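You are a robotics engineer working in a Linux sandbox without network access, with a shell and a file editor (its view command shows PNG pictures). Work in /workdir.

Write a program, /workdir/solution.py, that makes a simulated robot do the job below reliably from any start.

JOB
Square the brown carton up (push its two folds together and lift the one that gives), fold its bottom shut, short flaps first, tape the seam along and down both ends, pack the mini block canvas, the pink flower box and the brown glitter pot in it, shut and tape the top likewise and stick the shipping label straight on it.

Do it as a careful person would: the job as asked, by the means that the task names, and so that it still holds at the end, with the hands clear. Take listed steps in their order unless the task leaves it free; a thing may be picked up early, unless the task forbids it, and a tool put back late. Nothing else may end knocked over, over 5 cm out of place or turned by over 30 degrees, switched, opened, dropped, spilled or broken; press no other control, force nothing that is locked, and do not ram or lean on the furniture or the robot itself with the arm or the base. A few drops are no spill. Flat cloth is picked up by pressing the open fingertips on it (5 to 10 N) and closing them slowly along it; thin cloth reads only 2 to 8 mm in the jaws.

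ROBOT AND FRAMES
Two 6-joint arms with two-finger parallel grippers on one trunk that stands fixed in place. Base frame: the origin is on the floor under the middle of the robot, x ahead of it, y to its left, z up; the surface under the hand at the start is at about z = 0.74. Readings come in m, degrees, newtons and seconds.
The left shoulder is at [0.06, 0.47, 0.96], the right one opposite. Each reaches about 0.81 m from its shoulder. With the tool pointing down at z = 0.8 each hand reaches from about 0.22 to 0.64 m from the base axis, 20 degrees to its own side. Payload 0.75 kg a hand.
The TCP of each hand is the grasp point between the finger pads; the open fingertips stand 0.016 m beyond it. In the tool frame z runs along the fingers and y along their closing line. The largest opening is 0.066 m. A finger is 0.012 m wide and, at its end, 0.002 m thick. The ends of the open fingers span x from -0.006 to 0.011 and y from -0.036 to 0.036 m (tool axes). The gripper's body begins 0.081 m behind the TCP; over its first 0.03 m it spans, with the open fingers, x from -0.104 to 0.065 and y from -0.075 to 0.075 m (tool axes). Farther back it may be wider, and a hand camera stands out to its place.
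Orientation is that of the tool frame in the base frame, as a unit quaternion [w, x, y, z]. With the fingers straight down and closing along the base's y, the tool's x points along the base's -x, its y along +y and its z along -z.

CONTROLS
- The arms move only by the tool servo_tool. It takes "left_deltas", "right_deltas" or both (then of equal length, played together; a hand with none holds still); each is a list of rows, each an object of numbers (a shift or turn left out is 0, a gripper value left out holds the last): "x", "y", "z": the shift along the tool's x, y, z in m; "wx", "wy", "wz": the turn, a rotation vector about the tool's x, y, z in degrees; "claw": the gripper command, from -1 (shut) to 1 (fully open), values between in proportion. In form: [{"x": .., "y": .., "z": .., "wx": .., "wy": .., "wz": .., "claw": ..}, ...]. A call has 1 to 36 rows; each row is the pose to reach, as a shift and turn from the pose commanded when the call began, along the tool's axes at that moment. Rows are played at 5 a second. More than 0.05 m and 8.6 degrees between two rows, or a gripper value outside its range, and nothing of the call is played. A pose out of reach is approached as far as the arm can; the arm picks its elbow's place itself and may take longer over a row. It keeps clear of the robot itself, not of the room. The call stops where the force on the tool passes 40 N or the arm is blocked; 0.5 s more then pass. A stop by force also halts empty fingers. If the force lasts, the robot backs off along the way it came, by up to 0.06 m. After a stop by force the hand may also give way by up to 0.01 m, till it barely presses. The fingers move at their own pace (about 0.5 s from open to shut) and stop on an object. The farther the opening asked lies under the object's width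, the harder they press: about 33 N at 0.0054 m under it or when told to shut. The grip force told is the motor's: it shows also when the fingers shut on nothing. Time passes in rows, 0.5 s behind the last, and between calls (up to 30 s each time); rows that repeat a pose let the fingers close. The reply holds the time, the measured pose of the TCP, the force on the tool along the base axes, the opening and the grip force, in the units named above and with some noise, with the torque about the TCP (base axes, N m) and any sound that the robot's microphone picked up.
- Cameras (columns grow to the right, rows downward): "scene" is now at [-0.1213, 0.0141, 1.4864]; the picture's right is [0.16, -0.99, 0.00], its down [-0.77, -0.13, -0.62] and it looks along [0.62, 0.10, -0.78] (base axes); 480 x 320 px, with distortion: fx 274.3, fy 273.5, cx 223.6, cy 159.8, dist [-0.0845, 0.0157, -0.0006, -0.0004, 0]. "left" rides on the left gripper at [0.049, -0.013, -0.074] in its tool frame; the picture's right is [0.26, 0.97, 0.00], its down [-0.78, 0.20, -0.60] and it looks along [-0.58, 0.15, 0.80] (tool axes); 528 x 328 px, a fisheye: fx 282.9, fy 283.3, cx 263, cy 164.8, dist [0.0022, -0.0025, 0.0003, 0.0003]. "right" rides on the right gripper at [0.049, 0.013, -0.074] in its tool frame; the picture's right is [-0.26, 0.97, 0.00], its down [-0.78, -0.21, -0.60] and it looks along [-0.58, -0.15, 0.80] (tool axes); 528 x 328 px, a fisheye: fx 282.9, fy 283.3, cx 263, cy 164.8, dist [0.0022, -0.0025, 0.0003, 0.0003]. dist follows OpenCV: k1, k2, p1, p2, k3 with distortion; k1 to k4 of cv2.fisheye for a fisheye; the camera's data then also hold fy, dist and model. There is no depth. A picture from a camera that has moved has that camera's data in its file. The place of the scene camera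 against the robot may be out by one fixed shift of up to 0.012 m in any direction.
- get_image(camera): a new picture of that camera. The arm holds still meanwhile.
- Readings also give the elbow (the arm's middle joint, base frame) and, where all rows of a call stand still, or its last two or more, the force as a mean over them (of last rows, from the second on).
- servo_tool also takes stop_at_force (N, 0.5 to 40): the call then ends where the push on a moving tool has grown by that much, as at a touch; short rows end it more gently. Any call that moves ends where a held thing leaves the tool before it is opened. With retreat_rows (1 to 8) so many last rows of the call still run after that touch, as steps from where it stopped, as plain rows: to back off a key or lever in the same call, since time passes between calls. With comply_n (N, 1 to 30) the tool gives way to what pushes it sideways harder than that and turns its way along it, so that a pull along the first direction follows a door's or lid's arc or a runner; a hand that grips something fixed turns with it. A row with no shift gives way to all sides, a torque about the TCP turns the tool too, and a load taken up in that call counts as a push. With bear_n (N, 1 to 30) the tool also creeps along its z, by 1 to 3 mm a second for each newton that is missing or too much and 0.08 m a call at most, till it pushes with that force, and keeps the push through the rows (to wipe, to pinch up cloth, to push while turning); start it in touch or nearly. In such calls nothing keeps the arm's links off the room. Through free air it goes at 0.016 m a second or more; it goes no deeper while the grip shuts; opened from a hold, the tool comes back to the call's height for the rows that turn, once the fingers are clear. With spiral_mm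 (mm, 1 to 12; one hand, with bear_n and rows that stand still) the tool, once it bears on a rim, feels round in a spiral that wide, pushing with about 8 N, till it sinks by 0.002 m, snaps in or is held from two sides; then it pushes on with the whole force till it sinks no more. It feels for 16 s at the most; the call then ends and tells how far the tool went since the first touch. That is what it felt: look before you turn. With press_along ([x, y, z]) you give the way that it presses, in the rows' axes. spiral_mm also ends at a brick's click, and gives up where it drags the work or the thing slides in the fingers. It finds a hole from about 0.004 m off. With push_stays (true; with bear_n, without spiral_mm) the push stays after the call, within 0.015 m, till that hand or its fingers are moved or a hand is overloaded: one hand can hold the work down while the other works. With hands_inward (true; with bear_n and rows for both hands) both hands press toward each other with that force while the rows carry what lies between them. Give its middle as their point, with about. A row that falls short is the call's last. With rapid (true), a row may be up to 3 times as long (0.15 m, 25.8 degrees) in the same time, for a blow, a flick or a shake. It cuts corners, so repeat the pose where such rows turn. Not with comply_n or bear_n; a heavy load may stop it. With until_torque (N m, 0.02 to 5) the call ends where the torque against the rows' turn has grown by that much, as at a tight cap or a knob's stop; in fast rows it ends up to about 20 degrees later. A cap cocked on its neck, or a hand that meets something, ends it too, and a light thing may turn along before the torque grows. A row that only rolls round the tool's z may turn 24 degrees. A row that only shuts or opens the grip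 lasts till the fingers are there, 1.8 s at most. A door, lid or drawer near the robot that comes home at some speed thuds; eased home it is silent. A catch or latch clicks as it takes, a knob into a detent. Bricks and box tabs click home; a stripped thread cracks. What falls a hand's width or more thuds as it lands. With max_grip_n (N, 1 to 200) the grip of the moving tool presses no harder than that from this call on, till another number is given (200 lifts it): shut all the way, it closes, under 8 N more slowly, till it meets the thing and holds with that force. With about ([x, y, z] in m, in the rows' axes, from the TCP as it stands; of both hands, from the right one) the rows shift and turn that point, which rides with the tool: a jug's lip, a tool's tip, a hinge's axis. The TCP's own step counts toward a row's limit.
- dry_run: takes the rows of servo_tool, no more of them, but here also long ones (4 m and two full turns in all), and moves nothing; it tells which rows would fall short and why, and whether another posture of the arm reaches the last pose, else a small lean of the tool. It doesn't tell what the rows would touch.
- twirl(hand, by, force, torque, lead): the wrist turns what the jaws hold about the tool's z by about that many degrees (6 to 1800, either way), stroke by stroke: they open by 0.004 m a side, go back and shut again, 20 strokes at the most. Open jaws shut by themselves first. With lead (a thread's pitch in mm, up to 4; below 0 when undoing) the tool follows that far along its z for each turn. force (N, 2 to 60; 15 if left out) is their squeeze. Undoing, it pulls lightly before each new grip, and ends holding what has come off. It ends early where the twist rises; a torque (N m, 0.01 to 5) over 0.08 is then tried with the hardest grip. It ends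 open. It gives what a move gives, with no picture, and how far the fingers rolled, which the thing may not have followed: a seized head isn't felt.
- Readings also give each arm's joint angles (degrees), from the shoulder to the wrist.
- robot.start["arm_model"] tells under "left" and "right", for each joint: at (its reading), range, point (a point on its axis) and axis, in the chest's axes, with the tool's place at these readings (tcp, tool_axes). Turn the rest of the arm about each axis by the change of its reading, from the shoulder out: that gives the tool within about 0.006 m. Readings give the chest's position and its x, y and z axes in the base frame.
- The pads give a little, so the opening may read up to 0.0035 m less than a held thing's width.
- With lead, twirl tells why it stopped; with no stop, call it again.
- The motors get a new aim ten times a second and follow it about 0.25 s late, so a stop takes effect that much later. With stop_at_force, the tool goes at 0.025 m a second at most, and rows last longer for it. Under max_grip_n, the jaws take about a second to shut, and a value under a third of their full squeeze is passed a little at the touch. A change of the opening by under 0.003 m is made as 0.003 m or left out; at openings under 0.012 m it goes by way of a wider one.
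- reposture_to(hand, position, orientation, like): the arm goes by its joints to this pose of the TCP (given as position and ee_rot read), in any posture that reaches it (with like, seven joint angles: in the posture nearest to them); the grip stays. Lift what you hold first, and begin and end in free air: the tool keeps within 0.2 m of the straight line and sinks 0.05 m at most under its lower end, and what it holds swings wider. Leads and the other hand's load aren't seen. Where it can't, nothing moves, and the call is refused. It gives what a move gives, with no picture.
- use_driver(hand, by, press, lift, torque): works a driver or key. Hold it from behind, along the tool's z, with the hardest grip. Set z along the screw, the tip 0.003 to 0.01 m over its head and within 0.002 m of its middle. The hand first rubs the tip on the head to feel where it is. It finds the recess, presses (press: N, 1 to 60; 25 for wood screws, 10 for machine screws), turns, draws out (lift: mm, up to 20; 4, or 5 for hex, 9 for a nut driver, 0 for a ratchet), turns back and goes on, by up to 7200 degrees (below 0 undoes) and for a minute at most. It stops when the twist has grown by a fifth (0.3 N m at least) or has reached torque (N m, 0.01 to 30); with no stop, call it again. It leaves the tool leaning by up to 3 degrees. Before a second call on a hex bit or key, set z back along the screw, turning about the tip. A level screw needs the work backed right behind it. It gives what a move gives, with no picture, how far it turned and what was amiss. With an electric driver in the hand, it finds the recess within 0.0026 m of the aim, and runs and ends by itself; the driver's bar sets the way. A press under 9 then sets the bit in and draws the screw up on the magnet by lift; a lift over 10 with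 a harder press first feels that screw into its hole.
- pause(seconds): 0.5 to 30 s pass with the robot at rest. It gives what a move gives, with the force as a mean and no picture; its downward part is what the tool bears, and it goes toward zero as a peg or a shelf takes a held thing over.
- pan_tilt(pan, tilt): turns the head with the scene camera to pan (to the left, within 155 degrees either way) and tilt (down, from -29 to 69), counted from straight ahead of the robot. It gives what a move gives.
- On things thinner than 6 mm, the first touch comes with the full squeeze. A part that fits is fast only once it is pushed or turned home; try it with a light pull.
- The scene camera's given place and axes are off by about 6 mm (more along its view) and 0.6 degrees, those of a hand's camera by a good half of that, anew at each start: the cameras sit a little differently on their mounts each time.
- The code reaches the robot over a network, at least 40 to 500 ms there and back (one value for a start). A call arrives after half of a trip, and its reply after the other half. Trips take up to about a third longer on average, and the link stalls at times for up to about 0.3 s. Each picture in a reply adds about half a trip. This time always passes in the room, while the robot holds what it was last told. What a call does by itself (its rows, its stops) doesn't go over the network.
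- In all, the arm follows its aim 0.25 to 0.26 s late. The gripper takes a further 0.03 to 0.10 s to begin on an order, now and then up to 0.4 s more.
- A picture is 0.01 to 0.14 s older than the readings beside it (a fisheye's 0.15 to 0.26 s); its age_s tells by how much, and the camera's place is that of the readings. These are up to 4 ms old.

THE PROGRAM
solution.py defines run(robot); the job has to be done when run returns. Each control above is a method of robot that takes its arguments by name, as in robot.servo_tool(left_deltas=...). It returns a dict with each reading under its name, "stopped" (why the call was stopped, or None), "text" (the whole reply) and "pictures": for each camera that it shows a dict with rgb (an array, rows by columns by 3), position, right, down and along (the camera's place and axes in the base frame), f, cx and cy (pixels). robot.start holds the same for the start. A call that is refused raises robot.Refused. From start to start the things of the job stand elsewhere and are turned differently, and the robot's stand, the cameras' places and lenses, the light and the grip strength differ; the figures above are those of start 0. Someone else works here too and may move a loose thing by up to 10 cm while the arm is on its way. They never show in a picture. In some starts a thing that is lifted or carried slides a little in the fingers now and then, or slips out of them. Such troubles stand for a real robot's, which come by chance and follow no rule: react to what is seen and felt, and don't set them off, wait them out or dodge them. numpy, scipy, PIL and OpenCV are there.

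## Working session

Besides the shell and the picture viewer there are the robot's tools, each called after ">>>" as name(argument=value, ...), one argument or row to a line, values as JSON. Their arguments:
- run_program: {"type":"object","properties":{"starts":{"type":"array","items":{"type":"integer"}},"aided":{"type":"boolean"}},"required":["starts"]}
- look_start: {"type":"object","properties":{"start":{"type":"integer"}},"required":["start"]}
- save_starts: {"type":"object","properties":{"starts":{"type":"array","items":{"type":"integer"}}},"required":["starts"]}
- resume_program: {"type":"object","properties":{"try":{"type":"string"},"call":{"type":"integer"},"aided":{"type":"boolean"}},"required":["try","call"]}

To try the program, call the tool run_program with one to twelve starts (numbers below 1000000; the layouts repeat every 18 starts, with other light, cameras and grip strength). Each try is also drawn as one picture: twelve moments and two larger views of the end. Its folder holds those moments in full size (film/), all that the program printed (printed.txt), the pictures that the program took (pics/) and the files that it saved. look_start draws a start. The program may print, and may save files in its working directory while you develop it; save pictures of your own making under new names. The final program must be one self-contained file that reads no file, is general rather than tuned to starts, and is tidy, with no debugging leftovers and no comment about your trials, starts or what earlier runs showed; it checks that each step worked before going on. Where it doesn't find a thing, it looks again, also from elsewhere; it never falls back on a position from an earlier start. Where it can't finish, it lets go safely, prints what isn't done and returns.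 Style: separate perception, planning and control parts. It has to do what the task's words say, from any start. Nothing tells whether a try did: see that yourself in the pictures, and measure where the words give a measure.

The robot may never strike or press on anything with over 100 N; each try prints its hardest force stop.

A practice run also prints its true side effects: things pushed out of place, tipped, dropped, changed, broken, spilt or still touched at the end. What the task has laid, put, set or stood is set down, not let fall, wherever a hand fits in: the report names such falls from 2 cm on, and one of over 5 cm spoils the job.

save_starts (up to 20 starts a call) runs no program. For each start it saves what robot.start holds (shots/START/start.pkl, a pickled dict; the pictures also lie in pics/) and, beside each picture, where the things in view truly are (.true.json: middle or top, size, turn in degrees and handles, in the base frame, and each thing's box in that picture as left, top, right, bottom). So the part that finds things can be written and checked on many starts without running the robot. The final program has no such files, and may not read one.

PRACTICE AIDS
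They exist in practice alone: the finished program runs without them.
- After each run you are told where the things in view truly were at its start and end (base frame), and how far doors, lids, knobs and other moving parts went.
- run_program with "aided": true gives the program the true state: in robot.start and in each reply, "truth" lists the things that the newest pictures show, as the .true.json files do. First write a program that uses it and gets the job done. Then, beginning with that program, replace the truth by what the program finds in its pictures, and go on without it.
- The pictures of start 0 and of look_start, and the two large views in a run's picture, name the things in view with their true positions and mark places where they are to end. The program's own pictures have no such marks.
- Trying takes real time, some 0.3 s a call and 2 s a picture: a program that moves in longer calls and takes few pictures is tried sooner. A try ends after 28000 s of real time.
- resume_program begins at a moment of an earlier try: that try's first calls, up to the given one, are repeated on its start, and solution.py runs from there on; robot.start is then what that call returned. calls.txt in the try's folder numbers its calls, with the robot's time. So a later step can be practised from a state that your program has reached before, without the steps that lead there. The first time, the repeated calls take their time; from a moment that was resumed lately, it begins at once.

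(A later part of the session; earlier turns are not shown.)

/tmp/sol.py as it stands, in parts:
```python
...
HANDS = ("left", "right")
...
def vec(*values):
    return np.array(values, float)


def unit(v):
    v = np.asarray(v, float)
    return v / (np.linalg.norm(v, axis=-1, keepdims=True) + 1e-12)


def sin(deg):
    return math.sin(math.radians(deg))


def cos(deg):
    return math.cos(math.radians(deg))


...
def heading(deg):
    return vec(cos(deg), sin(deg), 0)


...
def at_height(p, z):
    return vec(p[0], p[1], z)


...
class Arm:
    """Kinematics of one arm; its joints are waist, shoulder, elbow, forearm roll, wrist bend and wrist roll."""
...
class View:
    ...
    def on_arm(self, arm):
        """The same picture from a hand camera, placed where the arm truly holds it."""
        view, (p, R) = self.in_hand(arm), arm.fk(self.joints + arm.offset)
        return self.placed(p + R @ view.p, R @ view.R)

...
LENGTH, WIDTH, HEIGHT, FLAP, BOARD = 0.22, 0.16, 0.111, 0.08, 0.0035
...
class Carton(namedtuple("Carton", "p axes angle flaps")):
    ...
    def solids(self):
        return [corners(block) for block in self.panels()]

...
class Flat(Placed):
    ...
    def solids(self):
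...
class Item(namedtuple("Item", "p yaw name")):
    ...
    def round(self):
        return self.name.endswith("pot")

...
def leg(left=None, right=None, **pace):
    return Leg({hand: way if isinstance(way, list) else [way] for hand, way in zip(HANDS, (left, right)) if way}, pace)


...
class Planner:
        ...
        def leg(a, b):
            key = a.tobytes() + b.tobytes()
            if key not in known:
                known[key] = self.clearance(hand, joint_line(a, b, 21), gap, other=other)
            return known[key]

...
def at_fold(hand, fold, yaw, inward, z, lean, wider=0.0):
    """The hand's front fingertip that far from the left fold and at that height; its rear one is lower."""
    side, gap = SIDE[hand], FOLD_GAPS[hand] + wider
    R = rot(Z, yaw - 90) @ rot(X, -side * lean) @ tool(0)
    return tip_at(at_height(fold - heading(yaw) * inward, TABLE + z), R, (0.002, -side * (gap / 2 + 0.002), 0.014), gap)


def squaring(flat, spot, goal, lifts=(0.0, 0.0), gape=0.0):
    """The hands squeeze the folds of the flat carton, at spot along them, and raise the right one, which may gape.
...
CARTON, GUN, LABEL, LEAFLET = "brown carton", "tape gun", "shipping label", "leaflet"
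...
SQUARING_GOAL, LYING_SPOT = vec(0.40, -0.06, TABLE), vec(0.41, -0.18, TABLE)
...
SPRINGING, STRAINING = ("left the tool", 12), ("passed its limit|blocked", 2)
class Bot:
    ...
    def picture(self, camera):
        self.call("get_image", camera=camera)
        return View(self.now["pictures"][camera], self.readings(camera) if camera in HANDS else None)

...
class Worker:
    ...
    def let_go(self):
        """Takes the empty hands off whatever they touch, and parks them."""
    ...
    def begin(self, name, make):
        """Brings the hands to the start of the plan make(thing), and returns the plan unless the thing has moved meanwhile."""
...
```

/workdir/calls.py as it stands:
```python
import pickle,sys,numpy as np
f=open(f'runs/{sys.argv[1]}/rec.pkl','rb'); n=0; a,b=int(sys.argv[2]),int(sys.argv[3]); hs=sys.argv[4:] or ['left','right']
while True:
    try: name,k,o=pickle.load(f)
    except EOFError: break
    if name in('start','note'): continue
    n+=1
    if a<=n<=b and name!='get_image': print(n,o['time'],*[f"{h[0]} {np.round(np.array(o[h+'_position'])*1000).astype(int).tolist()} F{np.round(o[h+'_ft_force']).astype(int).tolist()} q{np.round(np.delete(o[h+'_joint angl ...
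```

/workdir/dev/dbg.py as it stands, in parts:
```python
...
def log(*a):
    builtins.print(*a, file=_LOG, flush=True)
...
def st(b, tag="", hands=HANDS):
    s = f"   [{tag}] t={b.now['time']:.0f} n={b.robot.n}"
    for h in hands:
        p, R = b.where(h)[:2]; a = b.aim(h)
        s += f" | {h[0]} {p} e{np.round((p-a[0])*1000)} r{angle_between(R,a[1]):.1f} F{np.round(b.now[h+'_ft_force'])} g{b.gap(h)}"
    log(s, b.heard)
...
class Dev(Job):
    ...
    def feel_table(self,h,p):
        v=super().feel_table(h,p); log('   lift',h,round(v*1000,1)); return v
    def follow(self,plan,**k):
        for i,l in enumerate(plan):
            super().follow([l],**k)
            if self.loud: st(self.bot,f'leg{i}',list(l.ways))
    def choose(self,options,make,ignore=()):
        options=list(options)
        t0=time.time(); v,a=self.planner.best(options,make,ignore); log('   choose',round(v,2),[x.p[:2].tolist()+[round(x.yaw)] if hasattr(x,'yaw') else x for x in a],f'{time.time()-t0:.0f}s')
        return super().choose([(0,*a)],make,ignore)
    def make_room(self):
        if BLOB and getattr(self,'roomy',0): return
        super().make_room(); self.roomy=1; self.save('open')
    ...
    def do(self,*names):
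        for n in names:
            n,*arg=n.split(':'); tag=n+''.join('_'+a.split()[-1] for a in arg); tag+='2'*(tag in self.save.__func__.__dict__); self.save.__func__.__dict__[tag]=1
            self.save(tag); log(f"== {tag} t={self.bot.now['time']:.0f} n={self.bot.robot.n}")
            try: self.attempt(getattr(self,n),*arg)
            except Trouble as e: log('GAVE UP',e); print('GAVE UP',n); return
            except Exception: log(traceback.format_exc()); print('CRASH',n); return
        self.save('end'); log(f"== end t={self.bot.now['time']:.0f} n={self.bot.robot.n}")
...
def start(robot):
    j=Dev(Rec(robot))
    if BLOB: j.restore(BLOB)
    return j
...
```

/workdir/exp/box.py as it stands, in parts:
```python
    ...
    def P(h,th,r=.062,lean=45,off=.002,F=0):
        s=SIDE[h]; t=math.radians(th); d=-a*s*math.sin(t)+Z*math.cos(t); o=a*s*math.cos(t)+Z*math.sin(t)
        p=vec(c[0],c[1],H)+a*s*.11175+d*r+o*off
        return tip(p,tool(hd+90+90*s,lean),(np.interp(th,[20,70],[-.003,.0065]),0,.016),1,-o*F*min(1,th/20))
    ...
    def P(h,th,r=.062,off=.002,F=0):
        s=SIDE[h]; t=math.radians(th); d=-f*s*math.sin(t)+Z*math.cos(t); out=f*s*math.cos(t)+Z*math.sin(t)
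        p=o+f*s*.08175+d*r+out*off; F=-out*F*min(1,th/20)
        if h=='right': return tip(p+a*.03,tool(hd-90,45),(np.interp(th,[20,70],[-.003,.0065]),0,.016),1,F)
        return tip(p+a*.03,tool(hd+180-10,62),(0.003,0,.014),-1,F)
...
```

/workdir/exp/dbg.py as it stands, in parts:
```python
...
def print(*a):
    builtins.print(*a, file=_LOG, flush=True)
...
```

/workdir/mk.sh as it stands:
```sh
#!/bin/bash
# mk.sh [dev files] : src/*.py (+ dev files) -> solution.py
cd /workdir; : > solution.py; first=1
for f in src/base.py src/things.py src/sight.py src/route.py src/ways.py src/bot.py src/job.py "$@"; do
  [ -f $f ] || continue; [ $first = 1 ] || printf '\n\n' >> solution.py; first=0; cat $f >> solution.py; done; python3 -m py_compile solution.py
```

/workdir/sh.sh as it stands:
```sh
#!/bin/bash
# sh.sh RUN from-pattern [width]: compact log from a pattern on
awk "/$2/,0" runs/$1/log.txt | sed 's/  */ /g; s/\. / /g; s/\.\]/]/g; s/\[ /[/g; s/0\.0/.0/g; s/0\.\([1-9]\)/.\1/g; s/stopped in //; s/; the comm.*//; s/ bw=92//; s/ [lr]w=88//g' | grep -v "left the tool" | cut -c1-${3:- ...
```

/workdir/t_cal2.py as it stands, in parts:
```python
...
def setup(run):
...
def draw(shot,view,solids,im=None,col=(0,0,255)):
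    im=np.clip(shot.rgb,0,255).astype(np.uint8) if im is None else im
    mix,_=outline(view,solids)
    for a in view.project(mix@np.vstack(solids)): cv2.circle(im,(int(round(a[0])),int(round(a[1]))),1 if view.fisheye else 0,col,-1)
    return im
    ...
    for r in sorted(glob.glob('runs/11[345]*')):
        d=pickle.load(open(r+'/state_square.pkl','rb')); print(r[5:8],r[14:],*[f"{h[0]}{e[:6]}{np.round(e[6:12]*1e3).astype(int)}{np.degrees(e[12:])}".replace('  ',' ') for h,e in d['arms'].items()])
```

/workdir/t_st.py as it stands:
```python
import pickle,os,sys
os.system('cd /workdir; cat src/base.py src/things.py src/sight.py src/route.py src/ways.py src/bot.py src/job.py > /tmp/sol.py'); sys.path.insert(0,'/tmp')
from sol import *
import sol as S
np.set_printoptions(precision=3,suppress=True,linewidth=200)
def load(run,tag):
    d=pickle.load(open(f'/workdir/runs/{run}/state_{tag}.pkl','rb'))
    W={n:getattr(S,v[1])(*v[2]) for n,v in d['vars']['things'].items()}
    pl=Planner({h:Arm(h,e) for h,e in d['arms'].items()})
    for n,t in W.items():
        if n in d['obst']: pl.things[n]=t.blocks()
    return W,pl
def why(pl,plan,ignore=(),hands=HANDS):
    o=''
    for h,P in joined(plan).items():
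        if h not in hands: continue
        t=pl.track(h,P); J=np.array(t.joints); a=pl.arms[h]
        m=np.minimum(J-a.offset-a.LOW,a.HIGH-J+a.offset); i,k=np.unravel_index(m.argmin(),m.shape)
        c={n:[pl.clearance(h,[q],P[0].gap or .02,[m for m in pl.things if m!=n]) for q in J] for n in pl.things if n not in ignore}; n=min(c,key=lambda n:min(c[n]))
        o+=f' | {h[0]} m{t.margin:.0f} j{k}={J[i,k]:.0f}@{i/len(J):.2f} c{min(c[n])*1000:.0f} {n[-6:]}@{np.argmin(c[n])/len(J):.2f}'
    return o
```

```bash
cd /workdir && cat > t_c3.py <<'EOF'
from t_cal2 import *
np.set_printoptions(precision=1)
for r in ('108_start15','109_start15'):
    d=pickle.load(open(f'runs/{r}/state_square.pkl','rb')); print(r,*[f"{h[0]}{e[:6]}{np.round(e[6:12]*1e3).astype(int)}{np.degrees(e[12:])}".replace('  ',' ') for h,e in d['arms'].items()])
flat,scene,shots,tf,d=setup('115_start33')
arm=Arm('right',d['arms']['right'])
ims=[draw(s,s.view.on_arm(arm),tf.solids()) for s in shots['right']]
ims+=[ims[0]*0]*(-len(ims)%3)
cv2.imwrite('v/a.png',np.vstack([np.hstack(ims[i:i+3]) for i in range(0,len(ims),3)])[...,::-1])
EOF
python3 t_c3.py
```

```text
108_start15 l[-0.7 -0.3 0.6 0.8 1.6 -3.3][ 0 0 0 1 3 -4][-0.2 -0.1 0. ] r[ 0.9 0.4 0.1 -2.1 -0.8 -0.4][-1 1 2 -2 -2 -6][-0.1 -0.4 -0.3]
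109_start15 l[-0.6 -0.3 0.5 0.9 1.6 -3.3][ 0 1 -1 0 3 -4][-0.2 -0.  0.1] r[ 0.9 0.2 0.2 -2. -0.9 -0.4][-1 0 2 -2 -1 -6][-0.1 -0.4 -0.3]
```

View /workdir/v/a.png

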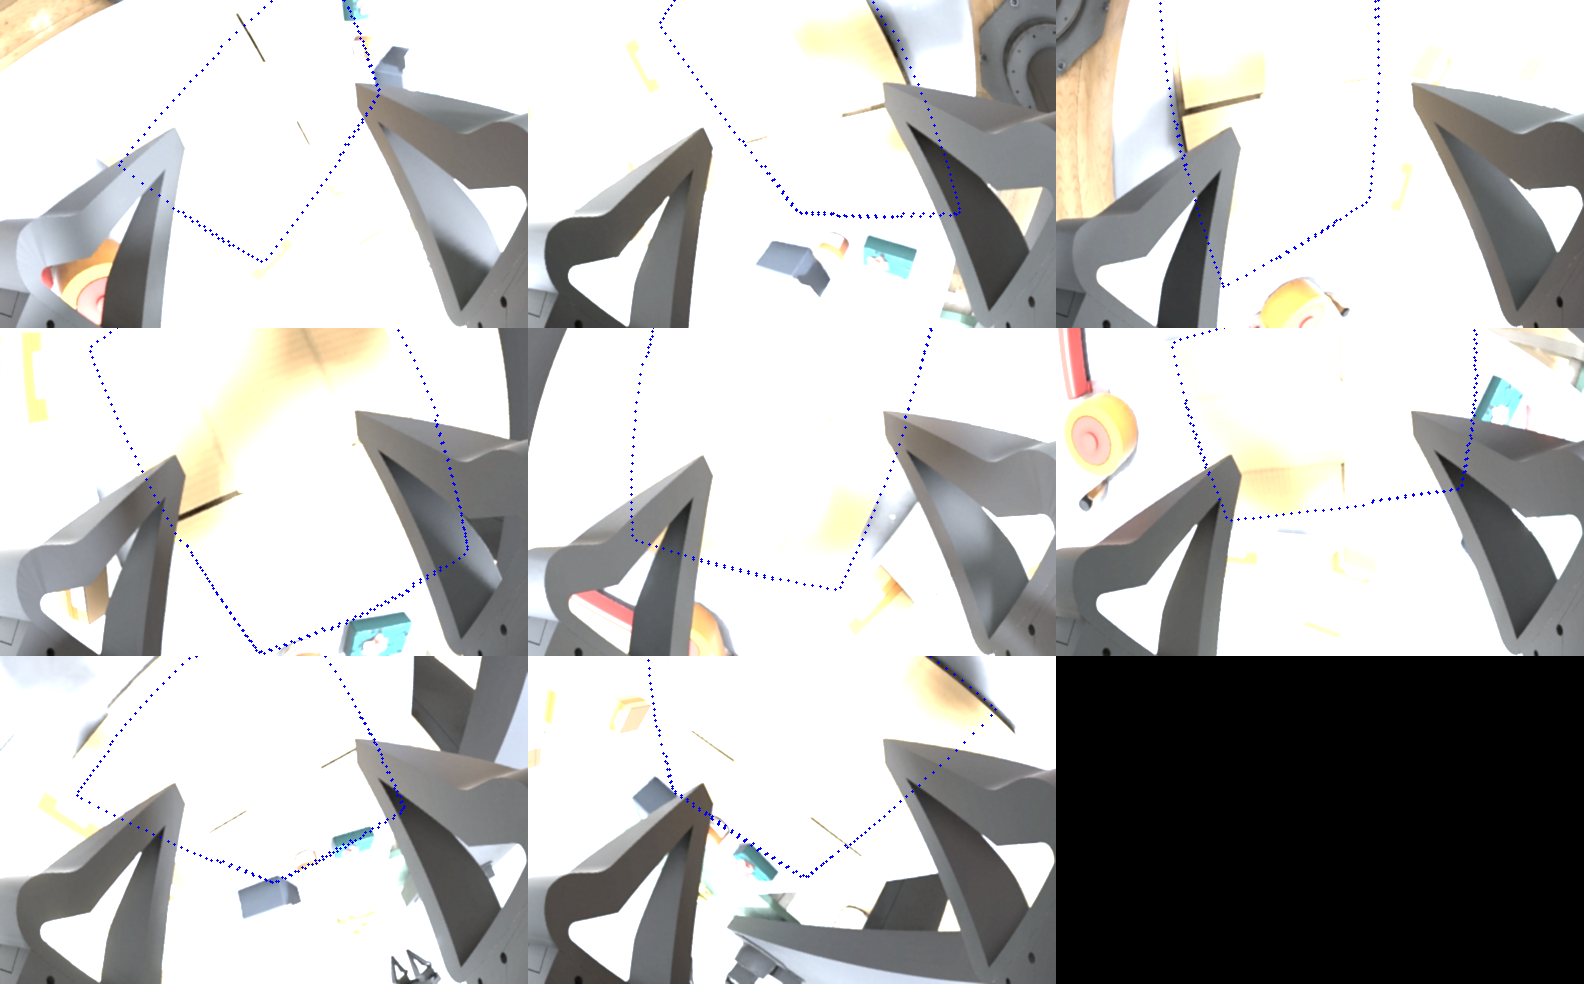

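```bash
cd /workdir; cat > t_ex.py <<'EOF'
import pickle,glob,numpy as np,cv2,sys
for r in sorted(glob.glob('runs/11[1-5]*'))+['runs/109_start15']:
    f=open(r+'/rec.pkl','rb'); S={'left':[],'right':[],'scene':[]}; n=0; st={}
    while n<50:
        name,k,o=pickle.load(f)
        if name=='note': continue
        n+=1
        if name=='start': st={c:np.array(p['rgb']) for c,p in o['pictures'].items()}
        if name=='get_image':
            im=np.array(o['pictures'][k['camera']]['rgb']); S[k['camera']].append((im.mean(),(im.min(2)>250).mean()*100))
    print(r[5:8],r[14:],*[f"{c[0]} {st[c].mean():.0f}>{np.mean(v,0)[0]:.0f}/{np.mean(v,0)[1]:.0f}%" for c,v in S.items()],end=' || ' )
EOF
python3 t_ex.py | sed 's/|| /\n/g' | sort -u -k2,2n | paste - - | cut -c1-130
```

```text
111 8 l 120>134/4% r 139>122/0% s 125>124/0% 	111 12 l 123>130/0% r 140>124/1% s 123>136/0% 
109 15 l 136>129/0% r 121>130/4% s 131>150/0% 	111 17 l 118>123/1% r 141>120/0% s 113>134/0% 
113 18 l 119>109/0% r 82>88/0% s 129>133/0% 	112 19 l 122>123/4% r 122>117/1% s 136>154/3% 
113 20 l 119>124/1% r 165>151/11% s 129>138/0% 	113 21 l 132>124/0% r 111>119/1% s 145>145/0% 
111 22 l 127>127/2% r 122>116/1% s 136>139/0% 	112 23 l 133>120/1% r 137>116/3% s 133>134/0% 
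115 24 l 141>131/2% r 137>120/3% s 133>153/3% 	115 25 l 119>126/0% r 137>114/1% s 132>145/0% 
112 26 l 126>134/3% r 132>120/1% s 114>128/0% 	111 27 l 122>123/0% r 131>110/0% s 115>133/0% 
115 28 l 117>126/2% r 123>116/0% s 121>134/0% 	111 29 l 129>124/1% r 137>112/0% s 134>138/0% 
112 30 l 130>126/2% r 143>123/1% s 119>134/0% 	115 31 l 119>109/0% r 119>109/0% s 123>137/0% 
115 32 l 136>133/3% r 131>119/2% s 113>128/0% 	115 33 l 153>138/6% r 212>201/50% s 120>136/0% 
115 34 l 140>129/0% r 145>121/0% s 136>145/0% 	112 35 l 125>126/1% r 130>113/0% s 113>130/0% 
115 44 l 128>130/0% r 126>116/1% s 126>146/0% 	115 45 l 144>145/7% r 123>116/1% s 121>140/0% 
```

>>> save_starts(
  starts=[33,100,101,102,103,104,105,106,107,108,109,110,111,112,113,114,115,116,117,118],
)

```text
shots/33: start.pkl, pics/000_scene.true.json, pics/000_right.true.json, pics/000_left.true.json
shots/100: start.pkl, pics/000_scene.true.json, pics/000_right.true.json, pics/000_left.true.json
shots/101: start.pkl, pics/000_scene.true.json, pics/000_right.true.json, pics/000_left.true.json
shots/102: start.pkl, pics/000_scene.true.json, pics/000_right.true.json, pics/000_left.true.json
shots/103: start.pkl, pics/000_scene.true.json, pics/000_right.true.json, pics/000_left.true.json
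shots/104: start.pkl, pics/000_scene.true.json, pics/000_right.true.json, pics/000_left.true.json
shots/105: start.pkl, pics/000_scene.true.json, pics/000_right.true.json, pics/000_left.true.json
shots/106: start.pkl, pics/000_scene.true.json, pics/000_right.true.json, pics/000_left.true.json
shots/107: start.pkl, pics/000_scene.true.json, pics/000_right.true.json, pics/000_left.true.json
shots/108: start.pkl, pics/000_scene.true.json, pics/000_right.true.json, pics/000_left.true.json
shots/109: start.pkl, pics/000_scene.true.json, pics/000_right.true.json, pics/000_left.true.json
shots/110: start.pkl, pics/000_scene.true.json, pics/000_right.true.json, pics/000_left.true.json
shots/111: start.pkl, pics/000_scene.true.json, pics/000_right.true.json, pics/000_left.true.json
shots/112: start.pkl, pics/000_scene.true.json, pics/000_right.true.json, pics/000_left.true.json
shots/113: start.pkl, pics/000_scene.true.json, pics/000_right.true.json, pics/000_left.true.json
shots/114: start.pkl, pics/000_scene.true.json, pics/000_right.true.json, pics/000_left.true.json
shots/115: start.pkl, pics/000_scene.true.json, pics/000_right.true.json, pics/000_left.true.json
shots/116: start.pkl, pics/000_scene.true.json, pics/000_right.true.json, pics/000_left.true.json
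shots/117: start.pkl, pics/000_scene.true.json, pics/000_right.true.json, pics/000_left.true.json
shots/118: start.pkl, pics/000_scene.true.json, pics/000_right.true.json, pics/000_left.true.json
```

```bash
cd /workdir && cat > t_ex2.py <<'EOF'
import pickle,glob,numpy as np,cv2,sys
ims=[]
for s in [33]+list(range(100,119)):
    d=pickle.load(open(f'shots/{s}/start.pkl','rb')); P={c:np.array(p['rgb']) for c,p in d['pictures'].items()}
    print(s,*[f"{c[0]}{P[c].mean():.0f}/{(P[c].min(2)>250).mean()*100:.0f}" for c in('left','right','scene')],end=' | ')
    ims.append(cv2.putText(np.hstack([cv2.resize(P[c],(130,84),interpolation=cv2.INTER_AREA) for c in('left','scene','right')]),str(s),(2,12),0,.45,(255,0,0),1))
cv2.imwrite('v/a.png',np.vstack([np.hstack(ims[i:i+4]) for i in range(0,len(ims),4)])[...,::-1])
print([ (k,v) for k,v in d['pictures']['right'].items() if k!='rgb'])
EOF
python3 t_ex2.py
```

```text
33 l153/10 r212/58 s120/0 | 100 l110/0 r114/0 s102/0 | 101 l135/3 r141/8 s117/0 | 102 l122/2 r138/1 s105/0 | 103 l108/0 r108/0 s126/0 | 104 l125/1 r128/0 s133/0 | 105 l109/0 r122/0 s99/0 | 106 l143/3 r127/0 s119/0 | 107 l141/6 r130/2 s124/0 | 108 l127/1 r152/10 s128/0 | 109 l136/2 r124/0 s154/7 | 110 l124/3 r138/6 s126/0 | 111 l101/0 r125/1 s102/0 | 112 l136/3 r129/0 s151/0 | 113 l138/5 r145/7 s171/24 | 114 l114/0 r127/0 s115/0 | 115 l116/0 r125/0 s113/0 | 116 l134/4 r117/0 s138/0 | 117 l132/3 r118/0 s138/0 | 118 l114/1 r118/0 s114/1 | [('position', array([ 0.292 , -0.0732,  1.075 ])), ('right', array([ 0.2492,  0.9682, -0.0169])), ('down', array([ 0.7842, -0.1916,  0.5902])), ('along', array([ 0.5682, -0.1603, -0.8071])), ('f', 282.9), ('cx', 263.0), ('cy', 164.8), ('fy', 283.3), ('dist', array([ 0.0022, -0.0025,  0.0003,  0.0003])), ('model', 'fisheye'), ('age_s',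 0.223)]
```

View /workdir/v/a.png

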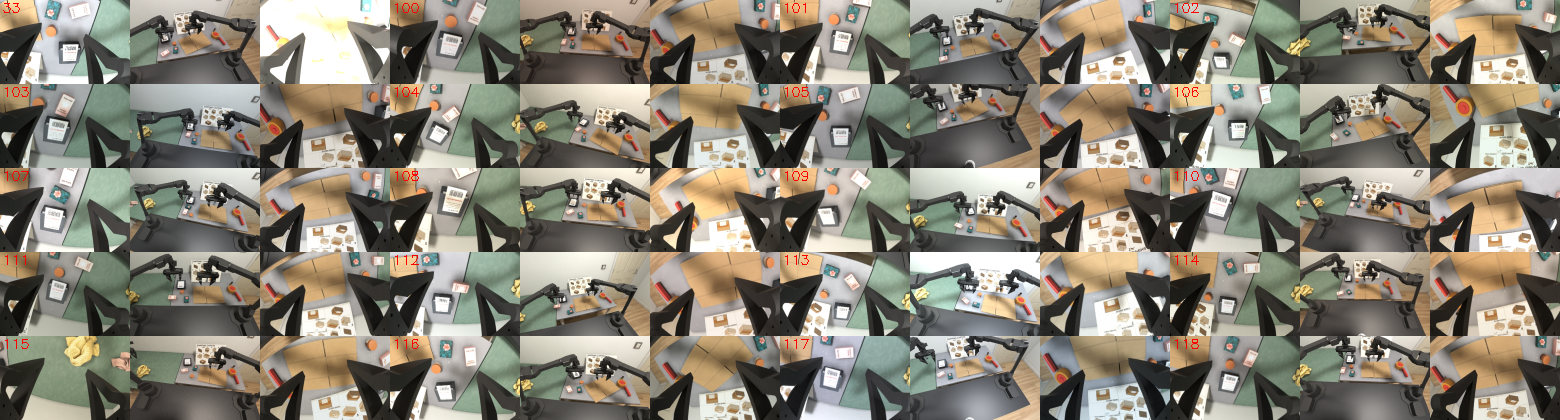

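```bash
cd /workdir; cat > dev/x.py <<'EOF'
TRIES=3
def run(robot):
    j=start(robot); j.do('look_round')
    try: probe(j)
    except Exception: log(traceback.format_exc())
def probe(j):
    j.make_room()
    options = [(abs(spot) * 3, spot, SQUARING_GOAL) for spot in (0, 0.02, -0.02, 0.035, -0.035)]
    spot, goal = j.choose(options, lambda *how: squaring(j.carton, *how), ("table", CARTON))
    plan, flat = j.begin(CARTON, lambda flat: squaring(flat, spot, goal)), j.carton
    j.follow(plan[:1]); lifts=[j.feel_table(h,plan[1].ways[h][0]) for h in HANDS]
    fold=flat.fold+heading(flat.yaw+90)*spot
    def hands(angle,force,dl,dr,off=0.0,rise=0.0):
        span=vec(LENGTH+WIDTH*cos(angle),WIDTH*sin(angle)); push=unit(span)*force
        l=at_fold('left',fold,flat.yaw,.001-off,.0035+dl+rise+lifts[0],30,2*dl); r=at_fold('right',fold,flat.yaw,span[0]-.001+off,max(.0078,BOARD+span[1])+dr+rise+lifts[1],30,2*dr)
        a=heading(flat.yaw)*push[0]; return l._replace(push=-a),r._replace(push=a-Z*push[1])
    def see():
        j.bot.picture('scene'); T=j.bot.robot.last; return 180-T['brown carton back wall']['now'],np.array(T['brown carton']['centre'])
    c0=see()[1]
    for F,dl,dr in [(8,0,0),(12,0,0),(12,-1.5,0),(12,1.5,0),(12,0,-1.5),(12,0,1.5),(12,0,-3),(12,-2.5,-1.5),(12,0,0),(16,0,0),(19,0,0),(23,0,0)]:
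        d=dl/1e3,dr/1e3
        j.follow([leg(*hands(0,0,*d,.01,.001),step=.012,hold=4),leg(*hands(0,0,*d),step=.003),leg(*map(list,zip(*(hands(a,F,*d) for a in(0,0,4,7)))),step=.006,hold=2)],despite=STRAINING)
        a,c=see(); N=j.bot.now; s=f"P F{F} {dl} {dr}: a={a:.1f} dy{(c-c0)[1]*1e3:.0f} dz{(c-c0)[2]*1e3:.1f} F {N['left_ft_force'][1]:.0f} {N['right_ft_force'][1]:.0f} g {N['left_finger_gap']*1e3:.1f} {N['right_finger_gap']*1e3:.1f}"
        j.follow([leg(*map(list,zip(hands(0,F/2,*d),hands(0,0,*d),hands(0,0,*d,.012,.001))),step=.004,hold=1)],despite=SPRINGING)
        a,c=see(); log(s,f'after {a:.1f} dy{(c-c0)[1]*1e3:.0f}'); fold=fold+at_height(c-c0,0); c0=c
    j.let_go()
EOF
./mk.sh dev/dbg.py dev/x.py
```

```text
(no output)
```

>>> run_program(
  starts=[45,27,24,113],
  aided=true,
)

```text
start 45: the program ran to its end; ended at 257 s after 159 calls; force stops 0; side effects: none; picture: runs/117_start45/film.png
truly, at the start (base frame, m): brown carton middle [0.435, -0.09, 0.742], turned -90.0 degrees; mini block canvas middle [0.35, 0.1, 0.757], turned -87.0 degrees; brown carton inside top [0.385, -0.09, 0.823], turned -90.0 degrees; pink flower box middle [0.408, 0.21, 0.757], turned -159.0 degrees; brown glitter pot middle [0.517, 0.065, 0.76], turned 143.0 degrees; shipping label middle [0.545, 0.175, 0.815], turned -90.0 degrees; brown carton left bottom flap middle [0.343, -0.06, 0.748], turned to 0.0 degrees (shut 90.0, open 0.0); brown carton front bottom flap middle [0.339, -0.09, 0.742], turned to 0.0 degrees (shut 90.0, open 0.0); brown carton left wall middle [0.435, -0.06, 0.748], turned to 2.0 degrees (shut 90.0, open 0.0); brown carton back bottom flap middle [0.339, -0.25, 0.751], turned to 0.0 degrees (shut 90.0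, open 0.0); brown carton back wall middle [0.435, -0.25, 0.751], turned to 178.0 degrees (shut 90.0, open 0.0); brown carton left top flap middle [0.527, -0.06, 0.748], turned to 0.0 degrees (shut 90.0, open 0.0); brown carton front top flap middle [0.531, -0.09, 0.742], turned to 0.0 degrees (shut 90.0, open 0.0); brown carton back top flap middle [0.531, -0.25, 0.751], turned to 0.0 degrees (shut 90.0, open 0.0); label feeder middle [0.571, 0.175, 0.777], turned -90.0 degrees
truly, at the end (base frame, m): brown carton middle [0.437, -0.071, 0.768], turned -78.0 degrees; mini block canvas middle [0.35, 0.1, 0.757], turned -87.0 degrees; brown carton inside top [0.389, -0.091, 0.849], turned -78.0 degrees; pink flower box middle [0.408, 0.21, 0.757], turned -159.0 degrees; brown glitter pot middle [0.518, 0.065, 0.76], turned 144.0 degrees; shipping label middle [0.545, 0.175, 0.815], turned -90.0 degrees; red tape gun middle [0.464, -0.511, 0.769], turned 10.0 degrees; brown carton right bottom flap middle [0.386, -0.275, 0.748], turned to 0.7 degrees (shut 90.0, open 0.0); brown carton back bottom flap middle [0.376, -0.247, 0.758], turned to -0.4 degrees (shut 90.0, open 0.0); label feeder middle [0.571, 0.175, 0.777], turned -90.0 degrees; brown carton back wall middle [0.47, -0.227, 0.759], turned to 178.0 degrees (shut 90.0, open 0.0); brown carton left bottom flap middle [0.34, -0.062, 0.777], turned to -0.2 degrees (shut 90.0, open 0.0); brown carton left wall middle [0.431, -0.042, 0.778], turned to 2.0 degrees (shut 90.0, open 0.0); brown carton left top flap middle [0.521, -0.023, 0.78], turned to -0.9 degrees (shut 90.0, open 0.0)
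truly, parts that move: brown carton left bottom flap turns from 90 (shut) to 0 (open) degrees: 0 at the start, -0.2 to 0 on the way, -0.2 at the end; brown carton front bottom flap turns from 90 (shut) to 0 (open) degrees: 0 at the start, 0 to 0.6 on the way, 0.6 at the end; brown carton left wall turns from 90 (shut) to 0 (open) degrees: 2 at the start, 2 to 9.1 on the way, 2 at the end; brown carton back bottom flap turns from 90 (shut) to 0 (open) degrees: 0 at the start, -0.4 to 0 on the way, -0.4 at the end; brown carton back wall turns from 90 (shut) to 0 (open) degrees: 178 at the start, 170.9 to 178 on the way, 178 at the end; brown carton left top flap turns from 90 (shut) to 0 (open) degrees: 0 at the start, -0.9 to 0 on the way, -0.9 at the end; brown carton front top flap turns from 90 (shut) to 0 (open) degrees: 0 at the start, 0 to 1.3 on the way, 1.3 at the end; brown carton back top flap turns from 90 (shut) to 0 (open) degrees: 0 at the start, -0.1 to 0.2 on the way, 0.2 at the end

start 27: the program ran to its end; ended at 256 s after 160 calls; force stops 0; side effects: none; picture: runs/117_start27/film.png
truly, at the start (base frame, m): brown carton middle [0.435, -0.09, 0.742], turned -90.0 degrees; mini block canvas middle [0.35, 0.1, 0.757], turned -87.0 degrees; brown carton inside top [0.385, -0.09, 0.823], turned -90.0 degrees; pink flower box middle [0.408, 0.21, 0.757], turned -159.0 degrees; brown glitter pot middle [0.517, 0.065, 0.76], turned 143.0 degrees; shipping label middle [0.545, 0.175, 0.815], turned -90.0 degrees; brown carton left bottom flap middle [0.343, -0.06, 0.748], turned to 0.0 degrees (shut 90.0, open 0.0); brown carton front bottom flap middle [0.339, -0.09, 0.742], turned to 0.0 degrees (shut 90.0, open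 0.0); brown carton back bottom flap middle [0.339, -0.25, 0.751], turned to 0.0 degrees (shut 90.0, open 0.0); brown carton left wall middle [0.435, -0.06, 0.748], turned to 2.0 degrees (shut 90.0, open 0.0); label feeder middle [0.571, 0.175, 0.777], turned -90.0 degrees; brown carton back wall middle [0.435, -0.25, 0.751], turned to 178.0 degrees (shut 90.0, open 0.0); brown carton left top flap middle [0.527, -0.06, 0.748], turned to 0.0 degrees (shut 90.0, open 0.0); brown carton front top flap middle [0.531, -0.09, 0.742], turned to 0.0 degrees (shut 90.0, open 0.0); brown carton back top flap middle [0.531, -0.25, 0.751], turned to 0.0 degrees (shut 90.0, open 0.0)
truly, at the end (base frame, m): brown carton middle [0.391, -0.094, 0.742], turned -94.0 degrees; mini block canvas middle [0.35, 0.1, 0.757], turned -87.0 degrees; brown carton inside top [0.341, -0.09, 0.823], turned -94.0 degrees; pink flower box middle [0.408, 0.21, 0.757], turned -159.0 degrees; brown glitter pot middle [0.517, 0.065, 0.76], turned 143.0 degrees; shipping label middle [0.545, 0.175, 0.815], turned -90.0 degrees; red tape gun middle [0.464, -0.511, 0.769], turned 10.0 degrees; brown carton right wall middle [0.377, -0.283, 0.745], turned to 2.0 degrees (shut 90.0, open 0.0); brown carton right bottom flap middle [0.285, -0.277, 0.745], turned to 0.0 degrees (shut 90.0, open 0.0); brown carton back wall middle [0.38, -0.253, 0.751], turned to 178.0 degrees (shut 90.0, open 0.0); brown carton back bottom flap middle [0.283, -0.247, 0.751], turned to 0.0 degrees (shut 90.0, open 0.0); label feeder middle [0.571, 0.175, 0.777], turned -90.0 degrees; brown carton right top flap middle [0.47, -0.29, 0.745], turned to -0.0 degrees (shut 90.0, open 0.0); brown carton back top flap middle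 [0.476, -0.26, 0.751], turned to 0.0 degrees (shut 90.0, open 0.0); brown carton left bottom flap middle [0.3, -0.057, 0.748], turned to 0.0 degrees (shut 90.0, open 0.0)
truly, parts that move: brown carton left bottom flap turns from 90 (shut) to 0 (open) degrees: 0 at the start, 0 to 0 on the way, 0 at the end; brown carton front bottom flap turns from 90 (shut) to 0 (open) degrees: 0 at the start, 0 to 0.2 on the way, 0.2 at the end; brown carton back bottom flap turns from 90 (shut) to 0 (open) degrees: 0 at the start, 0 to 0 on the way, 0 at the end; brown carton left wall turns from 90 (shut) to 0 (open) degrees: 2 at the start, 2 to 8.2 on the way, 2 at the end; brown carton back wall turns from 90 (shut) to 0 (open) degrees: 178 at the start, 171.8 to 178 on the way, 178 at the end; brown carton left top flap turns from 90 (shut) to 0 (open) degrees: 0 at the start, 0 to 0 on the way, 0 at the end; brown carton front top flap turns from 90 (shut) to 0 (open) degrees: 0 at the start, 0 to 0 on the way, 0 at the end; brown carton back top flap turns from 90 (shut) to 0 (open) degrees: 0 at the start, 0 to 0 on the way, 0 at the end

start 24: the program ran to its end; ended at 124 s after 70 calls; force stops 0; side effects: order canvas does not stay where it was left; picture: runs/117_start24/film.png
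truly, at the start (base frame, m): brown carton middle [0.375, -0.003, 0.742], turned -90.0 degrees; mini block canvas middle [0.35, 0.185, 0.757], turned 127.0 degrees; brown carton inside top [0.326, -0.004, 0.823], turned -90.0 degrees; pink flower box middle [0.322, 0.303, 0.757], turned -160.0 degrees; brown glitter pot middle [0.572, 0.075, 0.76], turned 75.0 degrees; shipping label middle [0.581, 0.219, 0.815], turned -87.0 degrees; brown carton left bottom flap middle [0.283, 0.026, 0.748], turned to 0.0 degrees (shut 90.0, open 0.0); brown carton front bottom flap middle [0.279, -0.004, 0.742], turned to 0.0 degrees (shut 90.0, open 0.0); brown carton left wall middle [0.375, 0.027, 0.748], turned to 2.0 degrees (shut 90.0, open 0.0); brown carton back bottom flap middle [0.28, -0.164, 0.751], turned to 0.0 degrees (shut 90.0, open 0.0); brown carton back wall middle [0.377, -0.163, 0.751], turned to 178.0 degrees (shut 90.0, open 0.0); brown carton left top flap middle [0.467, 0.027, 0.748], turned to 0.0 degrees (shut 90.0, open 0.0); brown carton front top flap middle [0.472, -0.003, 0.742], turned to 0.0 degrees (shut 90.0, open 0.0); brown carton back top flap middle [0.473, -0.163, 0.751], turned to 0.0 degrees (shut 90.0, open 0.0); label feeder middle [0.607, 0.221, 0.777], turned -87.0 degrees
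truly, at the end (base frame, m): mini block canvas middle [0.351, 0.184, 0.757], turned 127.0 degrees; brown carton inside top [0.326, -0.004, 0.823], turned -90.0 degrees; pink flower box middle [0.322, 0.303, 0.757], turned -160.0 degrees; brown glitter pot middle [0.572, 0.075, 0.76], turned 75.0 degrees; shipping label middle [0.581, 0.219, 0.815], turned -87.0 degrees; brown carton left wall middle [0.375, 0.027, 0.748], turned to 2.0 degrees (shut 90.0, open 0.0); brown carton right wall middle [0.377, -0.194, 0.745], turned to 2.0 degrees (shut 90.0, open 0.0); brown carton back wall middle [0.377, -0.163, 0.751], turned to 178.0 degrees (shut 90.0, open 0.0); brown carton left bottom flap middle [0.283, 0.026, 0.748], turned to 0.0 degrees (shut 90.0, open 0.0); brown carton right bottom flap middle [0.285, -0.194, 0.745], turned to -0.0 degrees (shut 90.0, open 0.0); brown carton left top flap middle [0.467, 0.027, 0.748], turned to 0.0 degrees (shut 90.0, open 0.0); brown carton front bottom flap middle [0.279, -0.004, 0.742], turned to 0.0 degrees (shut 90.0, open 0.0); red tape gun middle [0.472, -0.401, 0.769], turned 4.0 degrees; brown carton back bottom flap middle [0.28, -0.164, 0.751], turned to 0.0 degrees (shut 90.0, open 0.0); brown carton front top flap middle [0.472, -0.003, 0.742], turned to 0.0 degrees (shut 90.0, open 0.0); brown carton back top flap middle [0.473, -0.163, 0.751], turned to 0.0 degrees (shut 90.0, open 0.0)
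truly, parts that move: brown carton left bottom flap turns from 90 (shut) to 0 (open) degrees: 0 at the start, 0 to 0 on the way, 0 at the end; brown carton front bottom flap turns from 90 (shut) to 0 (open) degrees: 0 at the start, 0 to 0 on the way, 0 at the end; brown carton left wall turns from 90 (shut) to 0 (open) degrees: 2 at the start, 2 to 2 on the way, 2 at the end; brown carton back bottom flap turns from 90 (shut) to 0 (open) degrees: 0 at the start, 0 to 0 on the way, 0 at the end; brown carton back wall turns from 90 (shut) to 0 (open) degrees: 178 at the start, 178 to 178 on the way, 178 at the end; brown carton left top flap turns from 90 (shut) to 0 (open) degrees: 0 at the start, 0 to 0 on the way, 0 at the end; brown carton front top flap turns from 90 (shut) to 0 (open) degrees: 0 at the start, 0 to 0 on the way, 0 at the end; brown carton back top flap turns from 90 (shut) to 0 (open) degrees: 0 at the start, 0 to 0 on the way, 0 at the end

start 113: the program ran to its end; ended at 210 s after 91 calls; force stops 1, the hardest at 43 N; side effects: order canvas is still touched; order flowers is still touched; picture: runs/117_start113/film.png
truly, at the start (base frame, m): mini block canvas middle [0.339, 0.051, 0.757], turned -9.0 degrees; brown carton inside top [0.344, -0.128, 0.823], turned -96.0 degrees; pink flower box middle [0.368, 0.184, 0.757], turned 142.0 degrees; brown glitter pot middle [0.496, 0.029, 0.76], turned 166.0 degrees; shipping label middle [0.578, 0.177, 0.815], turned -83.0 degrees; brown carton back wall middle [0.377, -0.292, 0.751], turned to 178.0 degrees (shut 90.0, open 0.0); brown carton left wall middle [0.397, -0.103, 0.748], turned to 2.0 degrees (shut 90.0, open 0.0); brown carton front bottom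 flap middle [0.298, -0.123, 0.742], turned to 0.0 degrees (shut 90.0, open 0.0); brown carton left bottom flap middle [0.305, -0.094, 0.748], turned to 0.0 degrees (shut 90.0, open 0.0); brown carton back bottom flap middle [0.281, -0.282, 0.751], turned to 0.0 degrees (shut 90.0, open 0.0); brown carton front top flap middle [0.489, -0.143, 0.742], turned to 0.0 degrees (shut 90.0, open 0.0); brown carton left top flap middle [0.489, -0.112, 0.748], turned to 0.0 degrees (shut 90.0, open 0.0); brown carton back top flap middle [0.473, -0.302, 0.751], turned to 0.0 degrees (shut 90.0, open 0.0); carton leaflet middle [0.691, -0.123, 0.873], turned -90.0 degrees; red tape gun middle [0.448, -0.487, 0.769], turned 15.0 degrees
truly, at the end (base frame, m): brown carton middle [0.394, -0.133, 0.742], turned -96.0 degrees; mini block canvas middle [0.348, 0.195, 0.79], turned -149.0 degrees; brown carton inside top [0.344, -0.128, 0.823], turned -96.0 degrees; pink flower box middle [0.376, 0.178, 0.757], turned 143.0 degrees; brown glitter pot middle [0.496, 0.029, 0.76], turned 166.0 degrees; shipping label middle [0.578, 0.177, 0.815], turned -83.0 degrees; label feeder middle [0.604, 0.18, 0.777], turned -83.0 degrees; brown carton left bottom flap middle [0.305, -0.094, 0.748], turned to 0.0 degrees (shut 90.0, open 0.0); red tape gun middle [0.448, -0.487, 0.769], turned 15.0 degrees; brown carton left wall middle [0.397, -0.103, 0.748], turned to 2.0 degrees (shut 90.0, open 0.0); brown carton front bottom flap middle [0.298, -0.123, 0.742], turned to 0.0 degrees (shut 90.0, open 0.0); brown carton right wall middle [0.374, -0.322, 0.745], turned to 2.0 degrees (shut 90.0, open 0.0); brown carton right bottom flap middle [0.282, -0.313, 0.745], turned to -0.0 degrees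 (shut 90.0, open 0.0); brown carton left top flap middle [0.489, -0.112, 0.748], turned to 0.0 degrees (shut 90.0, open 0.0); brown carton back wall middle [0.377, -0.292, 0.751], turned to 178.0 degrees (shut 90.0, open 0.0); brown carton back bottom flap middle [0.281, -0.282, 0.751], turned to 0.0 degrees (shut 90.0, open 0.0)
truly, parts that move: brown carton back wall turns from 90 (shut) to 0 (open) degrees: 178 at the start, 178 to 178 on the way, 178 at the end; brown carton left wall turns from 90 (shut) to 0 (open) degrees: 2 at the start, 2 to 2 on the way, 2 at the end; brown carton front bottom flap turns from 90 (shut) to 0 (open) degrees: 0 at the start, 0 to 0 on the way, 0 at the end; brown carton left bottom flap turns from 90 (shut) to 0 (open) degrees: 0 at the start, 0 to 0 on the way, 0 at the end; brown carton back bottom flap turns from 90 (shut) to 0 (open) degrees: 0 at the start, 0 to 0 on the way, 0 at the end; brown carton front top flap turns from 90 (shut) to 0 (open) degrees: 0 at the start, 0 to 0 on the way, 0 at the end; brown carton left top flap turns from 90 (shut) to 0 (open) degrees: 0 at the start, 0 to 0 on the way, 0 at the end; brown carton back top flap turns from 90 (shut) to 0 (open) degrees: 0 at the start, 0 to 0 on the way, 0 at the end
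```

```bash
cd /workdir && for s in 45 27; do grep "^P \|lift\|Error\|Trouble" runs/117_start$s/log.txt; echo; done; tail -n 9 runs/117_start24/log.txt | cut -c1-150; python3 calls.py 117_start24 58 70 left | cut -c1-70; ./sh.sh 117_start113 "" 120 | grep -v "^ *File\|^  "
```

```text
   lift left 2.0
   lift right 2.0
P F8 0 0: a=3.9 dy0 dz3.0 F 12 -10 g 5.0 12.5 after 2.0 dy1
P F12 0 0: a=7.8 dy1 dz0.0 F 22 -14 g 4.6 12.2 after 2.0 dy1
P F12 -1.5 0: a=7.7 dy0 dz0.0 F 16 -13 g 1.0 11.9 after 2.0 dy1
P F12 1.5 0: a=2.0 dy1 dz4.0 F 23 -13 g 5.9 11.9 after 2.0 dy1
P F12 0 -1.5: a=7.4 dy1 dz0.0 F 20 -15 g 4.0 9.2 after 2.0 dy1
P F12 0 1.5: a=7.5 dy1 dz0.0 F 21 -14 g 4.0 15.5 after 2.0 dy1
P F12 0 -3: a=2.0 dy-2 dz5.0 F 15 -16 g 3.6 5.3 after 2.0 dy-1
P F12 -2.5 -1.5: a=7.3 dy-1 dz0.0 F 20 -14 g 0.0 9.6 after 2.0 dy-1
P F12 0 0: a=7.7 dy0 dz0.0 F 16 -13 g 4.3 12.5 after 2.0 dy0
P F16 0 0: a=7.8 dy1 dz0.0 F 26 -18 g 3.6 12.2 after 2.0 dy1
P F19 0 0: a=8.2 dy1 dz0.0 F 29 -20 g 3.3 11.9 after 2.0 dy-5
P F23 0 0: a=9.1 dy4 dz2.0 F 22 -21 g 3.3 11.6 after 2.7 dy5

   lift left 2.4
   lift right 0.8
P F8 0 0: a=2.0 dy1 dz4.0 F 18 -10 g 3.2 11.5 after 2.0 dy0
P F12 0 0: a=7.8 dy-2 dz0.0 F 18 -14 g 2.2 10.7 after 2.0 dy-1
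P F12 -1.5 0: a=7.8 dy-2 dz0.0 F 15 -14 g 0.0 10.6 after 2.0 dy-1
P F12 1.5 0: a=7.1 dy-2 dz0.0 F 16 -15 g 5.4 10.6 after 2.0 dy-1
P F12 0 -1.5: a=2.0 dy-2 dz4.0 F 22 -16 g 1.9 8.2 after 2.0 dy0
P F12 0 1.5: a=7.2 dy-1 dz0.0 F 17 -14 g 1.9 14.4 after 2.0 dy0
P F12 0 -3: a=2.0 dy-2 dz4.0 F 14 -16 g 1.8 4.2 after 2.0 dy-1
P F12 -2.5 -1.5: a=7.0 dy3 dz0.0 F 17 -13 g 0.0 9.0 after 2.0 dy2
P F12 0 0: a=7.2 dy-1 dz0.0 F 22 -15 g 3.0 11.0 after 2.0 dy0
P F16 0 0: a=8.0 dy-1 dz0.0 F 20 -18 g 2.2 10.2 after 2.0 dy0
P F19 0 0: a=7.8 dy-1 dz0.0 F 25 -22 g 1.4 9.6 after 2.0 dy0
P F23 0 0: a=8.2 dy-2 dz0.0 F 29 -23 g 1.4 9.3 after 2.0 dy-1

         ~~~~~^^^
  File "solution.py", line 2686, in probe
    c0=see()[1]
       ~~~^^
  File "solution.py", line 2685, in see
    j.bot.picture('scene'); T=j.bot.robot.last; return 180-T['brown carton back wall']['now'],np.array(T['brown carton']['centre'])
                                                                                                       ~^^^^^^^^^^^^^^^^
KeyError: 'brown carton'

58 109.4 l [374 130 805] F[-3 3 3] q[38 27 110 47 31 -1] g6 
59 111.3 l [370 126 762] F[-6 5 5] q[39 33 110 54 26 -9] g6 
60 112.5 l [371 125 759] F[-4 5 5] q[39 34 110 55 26 -10] g6 
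61 113.6 l [371 125 758] F[-5 5 6] q[39 34 110 56 26 -10] g6 
62 114.7 l [371 125 755] F[-5 5 5] q[39 34 110 56 26 -11] g6 
63 115.8 l [371 125 755] F[-6 4 5] q[39 34 110 56 26 -11] g6 
64 116.9 l [371 124 755] F[-9 10 13] q[39 35 110 57 26 -12] g6 
65 118.9 l [371 124 755] F[-7 8 11] q[39 35 110 57 26 -12] g6 
66 120.0 l [371 124 755] F[-8 8 12] q[39 35 110 57 26 -12] g6 
67 121.1 l [372 124 755] F[-6 8 12] q[39 35 110 57 26 -12] g6 
68 122.2 l [372 124 755] F[-7 7 11] q[39 35 110 57 26 -12] g6 
69 123.4 l [372 124 755] F[-6 7 9] q[39 35 110 57 26 -12] g6 
== look_round t=0 n=0
 see n=5 eaflet [.583 -.12 ] 1 s.05 MISS
 see n=6 carton [.376 -.213] 85 s.71
 see n=53 carton [.376 -.213] 85 s.71 err[-10 -1 0] 1
 see n=54 eaflet [.597 -.118] 1 s.05 MISS
 see n=54 pe gun [.451 -.485] 16 s.70 err[3 2 0] 1
 see n=54 label [.575 .18 ] 7 s.22 err[-3 3 0] 0 MISS
 see n=55 label [.576 .18 ] 8 s.22 err[-2 3 0] 1 MISS
 see n=56 label [.575 .18 ] 7 s.21 err[-3 3 0] 0 MISS
 see n=58 label* [.578 .179] 7 s.76 err[-0 2 0] -0
 see n=59 canvas [.337 .052] -97 s.83 err[-2 1 0] 2
 see n=59 er box [.364 .185] 54 s.20 err[-4 1 0] 2 MISS
 see n=60 er box [.468 .42 ] -80 s.19 err[100 236 0] 48 MISS
 see n=61 er box [.468 .42 ] -80 s.19 err[100 236 0] 48 MISS
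 see n=63 er box* [.655 .048] -10 s.62 err[287 -136 0] -62
 see n=64 er pot [.55 .136] 0 s.19 err[54 107 0] 0 MISS
 see n=65 er pot [.55 .136] 0 s.20 err[54 107 0] 0 MISS
 see n=66 er pot [.55 .136] 0 s.20 err[54 107 0] 0 MISS
 see n=68 er pot* [.496 .031] 0 s.84 err[-0 2 0] 0
== end t=160 n=69
 see n=70 carton [.387 -.212] 85 s.71 err[2 1 0] 1
 see n=71 canvas [.337 .052] -97 s.83 err[-2 1 0] 2
 see n=72 er box [.571 .162] -82 s.13 err[203 -22 0] 46 MISS
 see n=73 er box [.364 .185] 54 s.20 err[-4 1 0] 2 MISS
 see n=75 er box* [.651 .049] -10 s.65 err[283 -135 0] -62
 see n=77 er pot [.55 .137] 0 s.20 err[54 108 0] 0 MISS
 see n=78 er pot [.55 .137] 0 s.20 err[54 108 0] 0 MISS
 see n=80 er pot* [.496 .031] 0 s.84 err[-0 2 0] 0
 see n=82 canvas [.337 .052] -97 s.83 err[-2 1 0] 2
 see n=84 canvas* [.34 .052] -98 s.85 err[1 1 0] 1
 !! call 91 STOP row 6 (left hand): the force on the tool passed its limit at 43 N (the readings are from after the 
Traceback (most recent call last):
<run_path>.Trouble: a hand was stopped (row 6 (left hand): the force on the tool passed its limit at 43 N (the readings 
```

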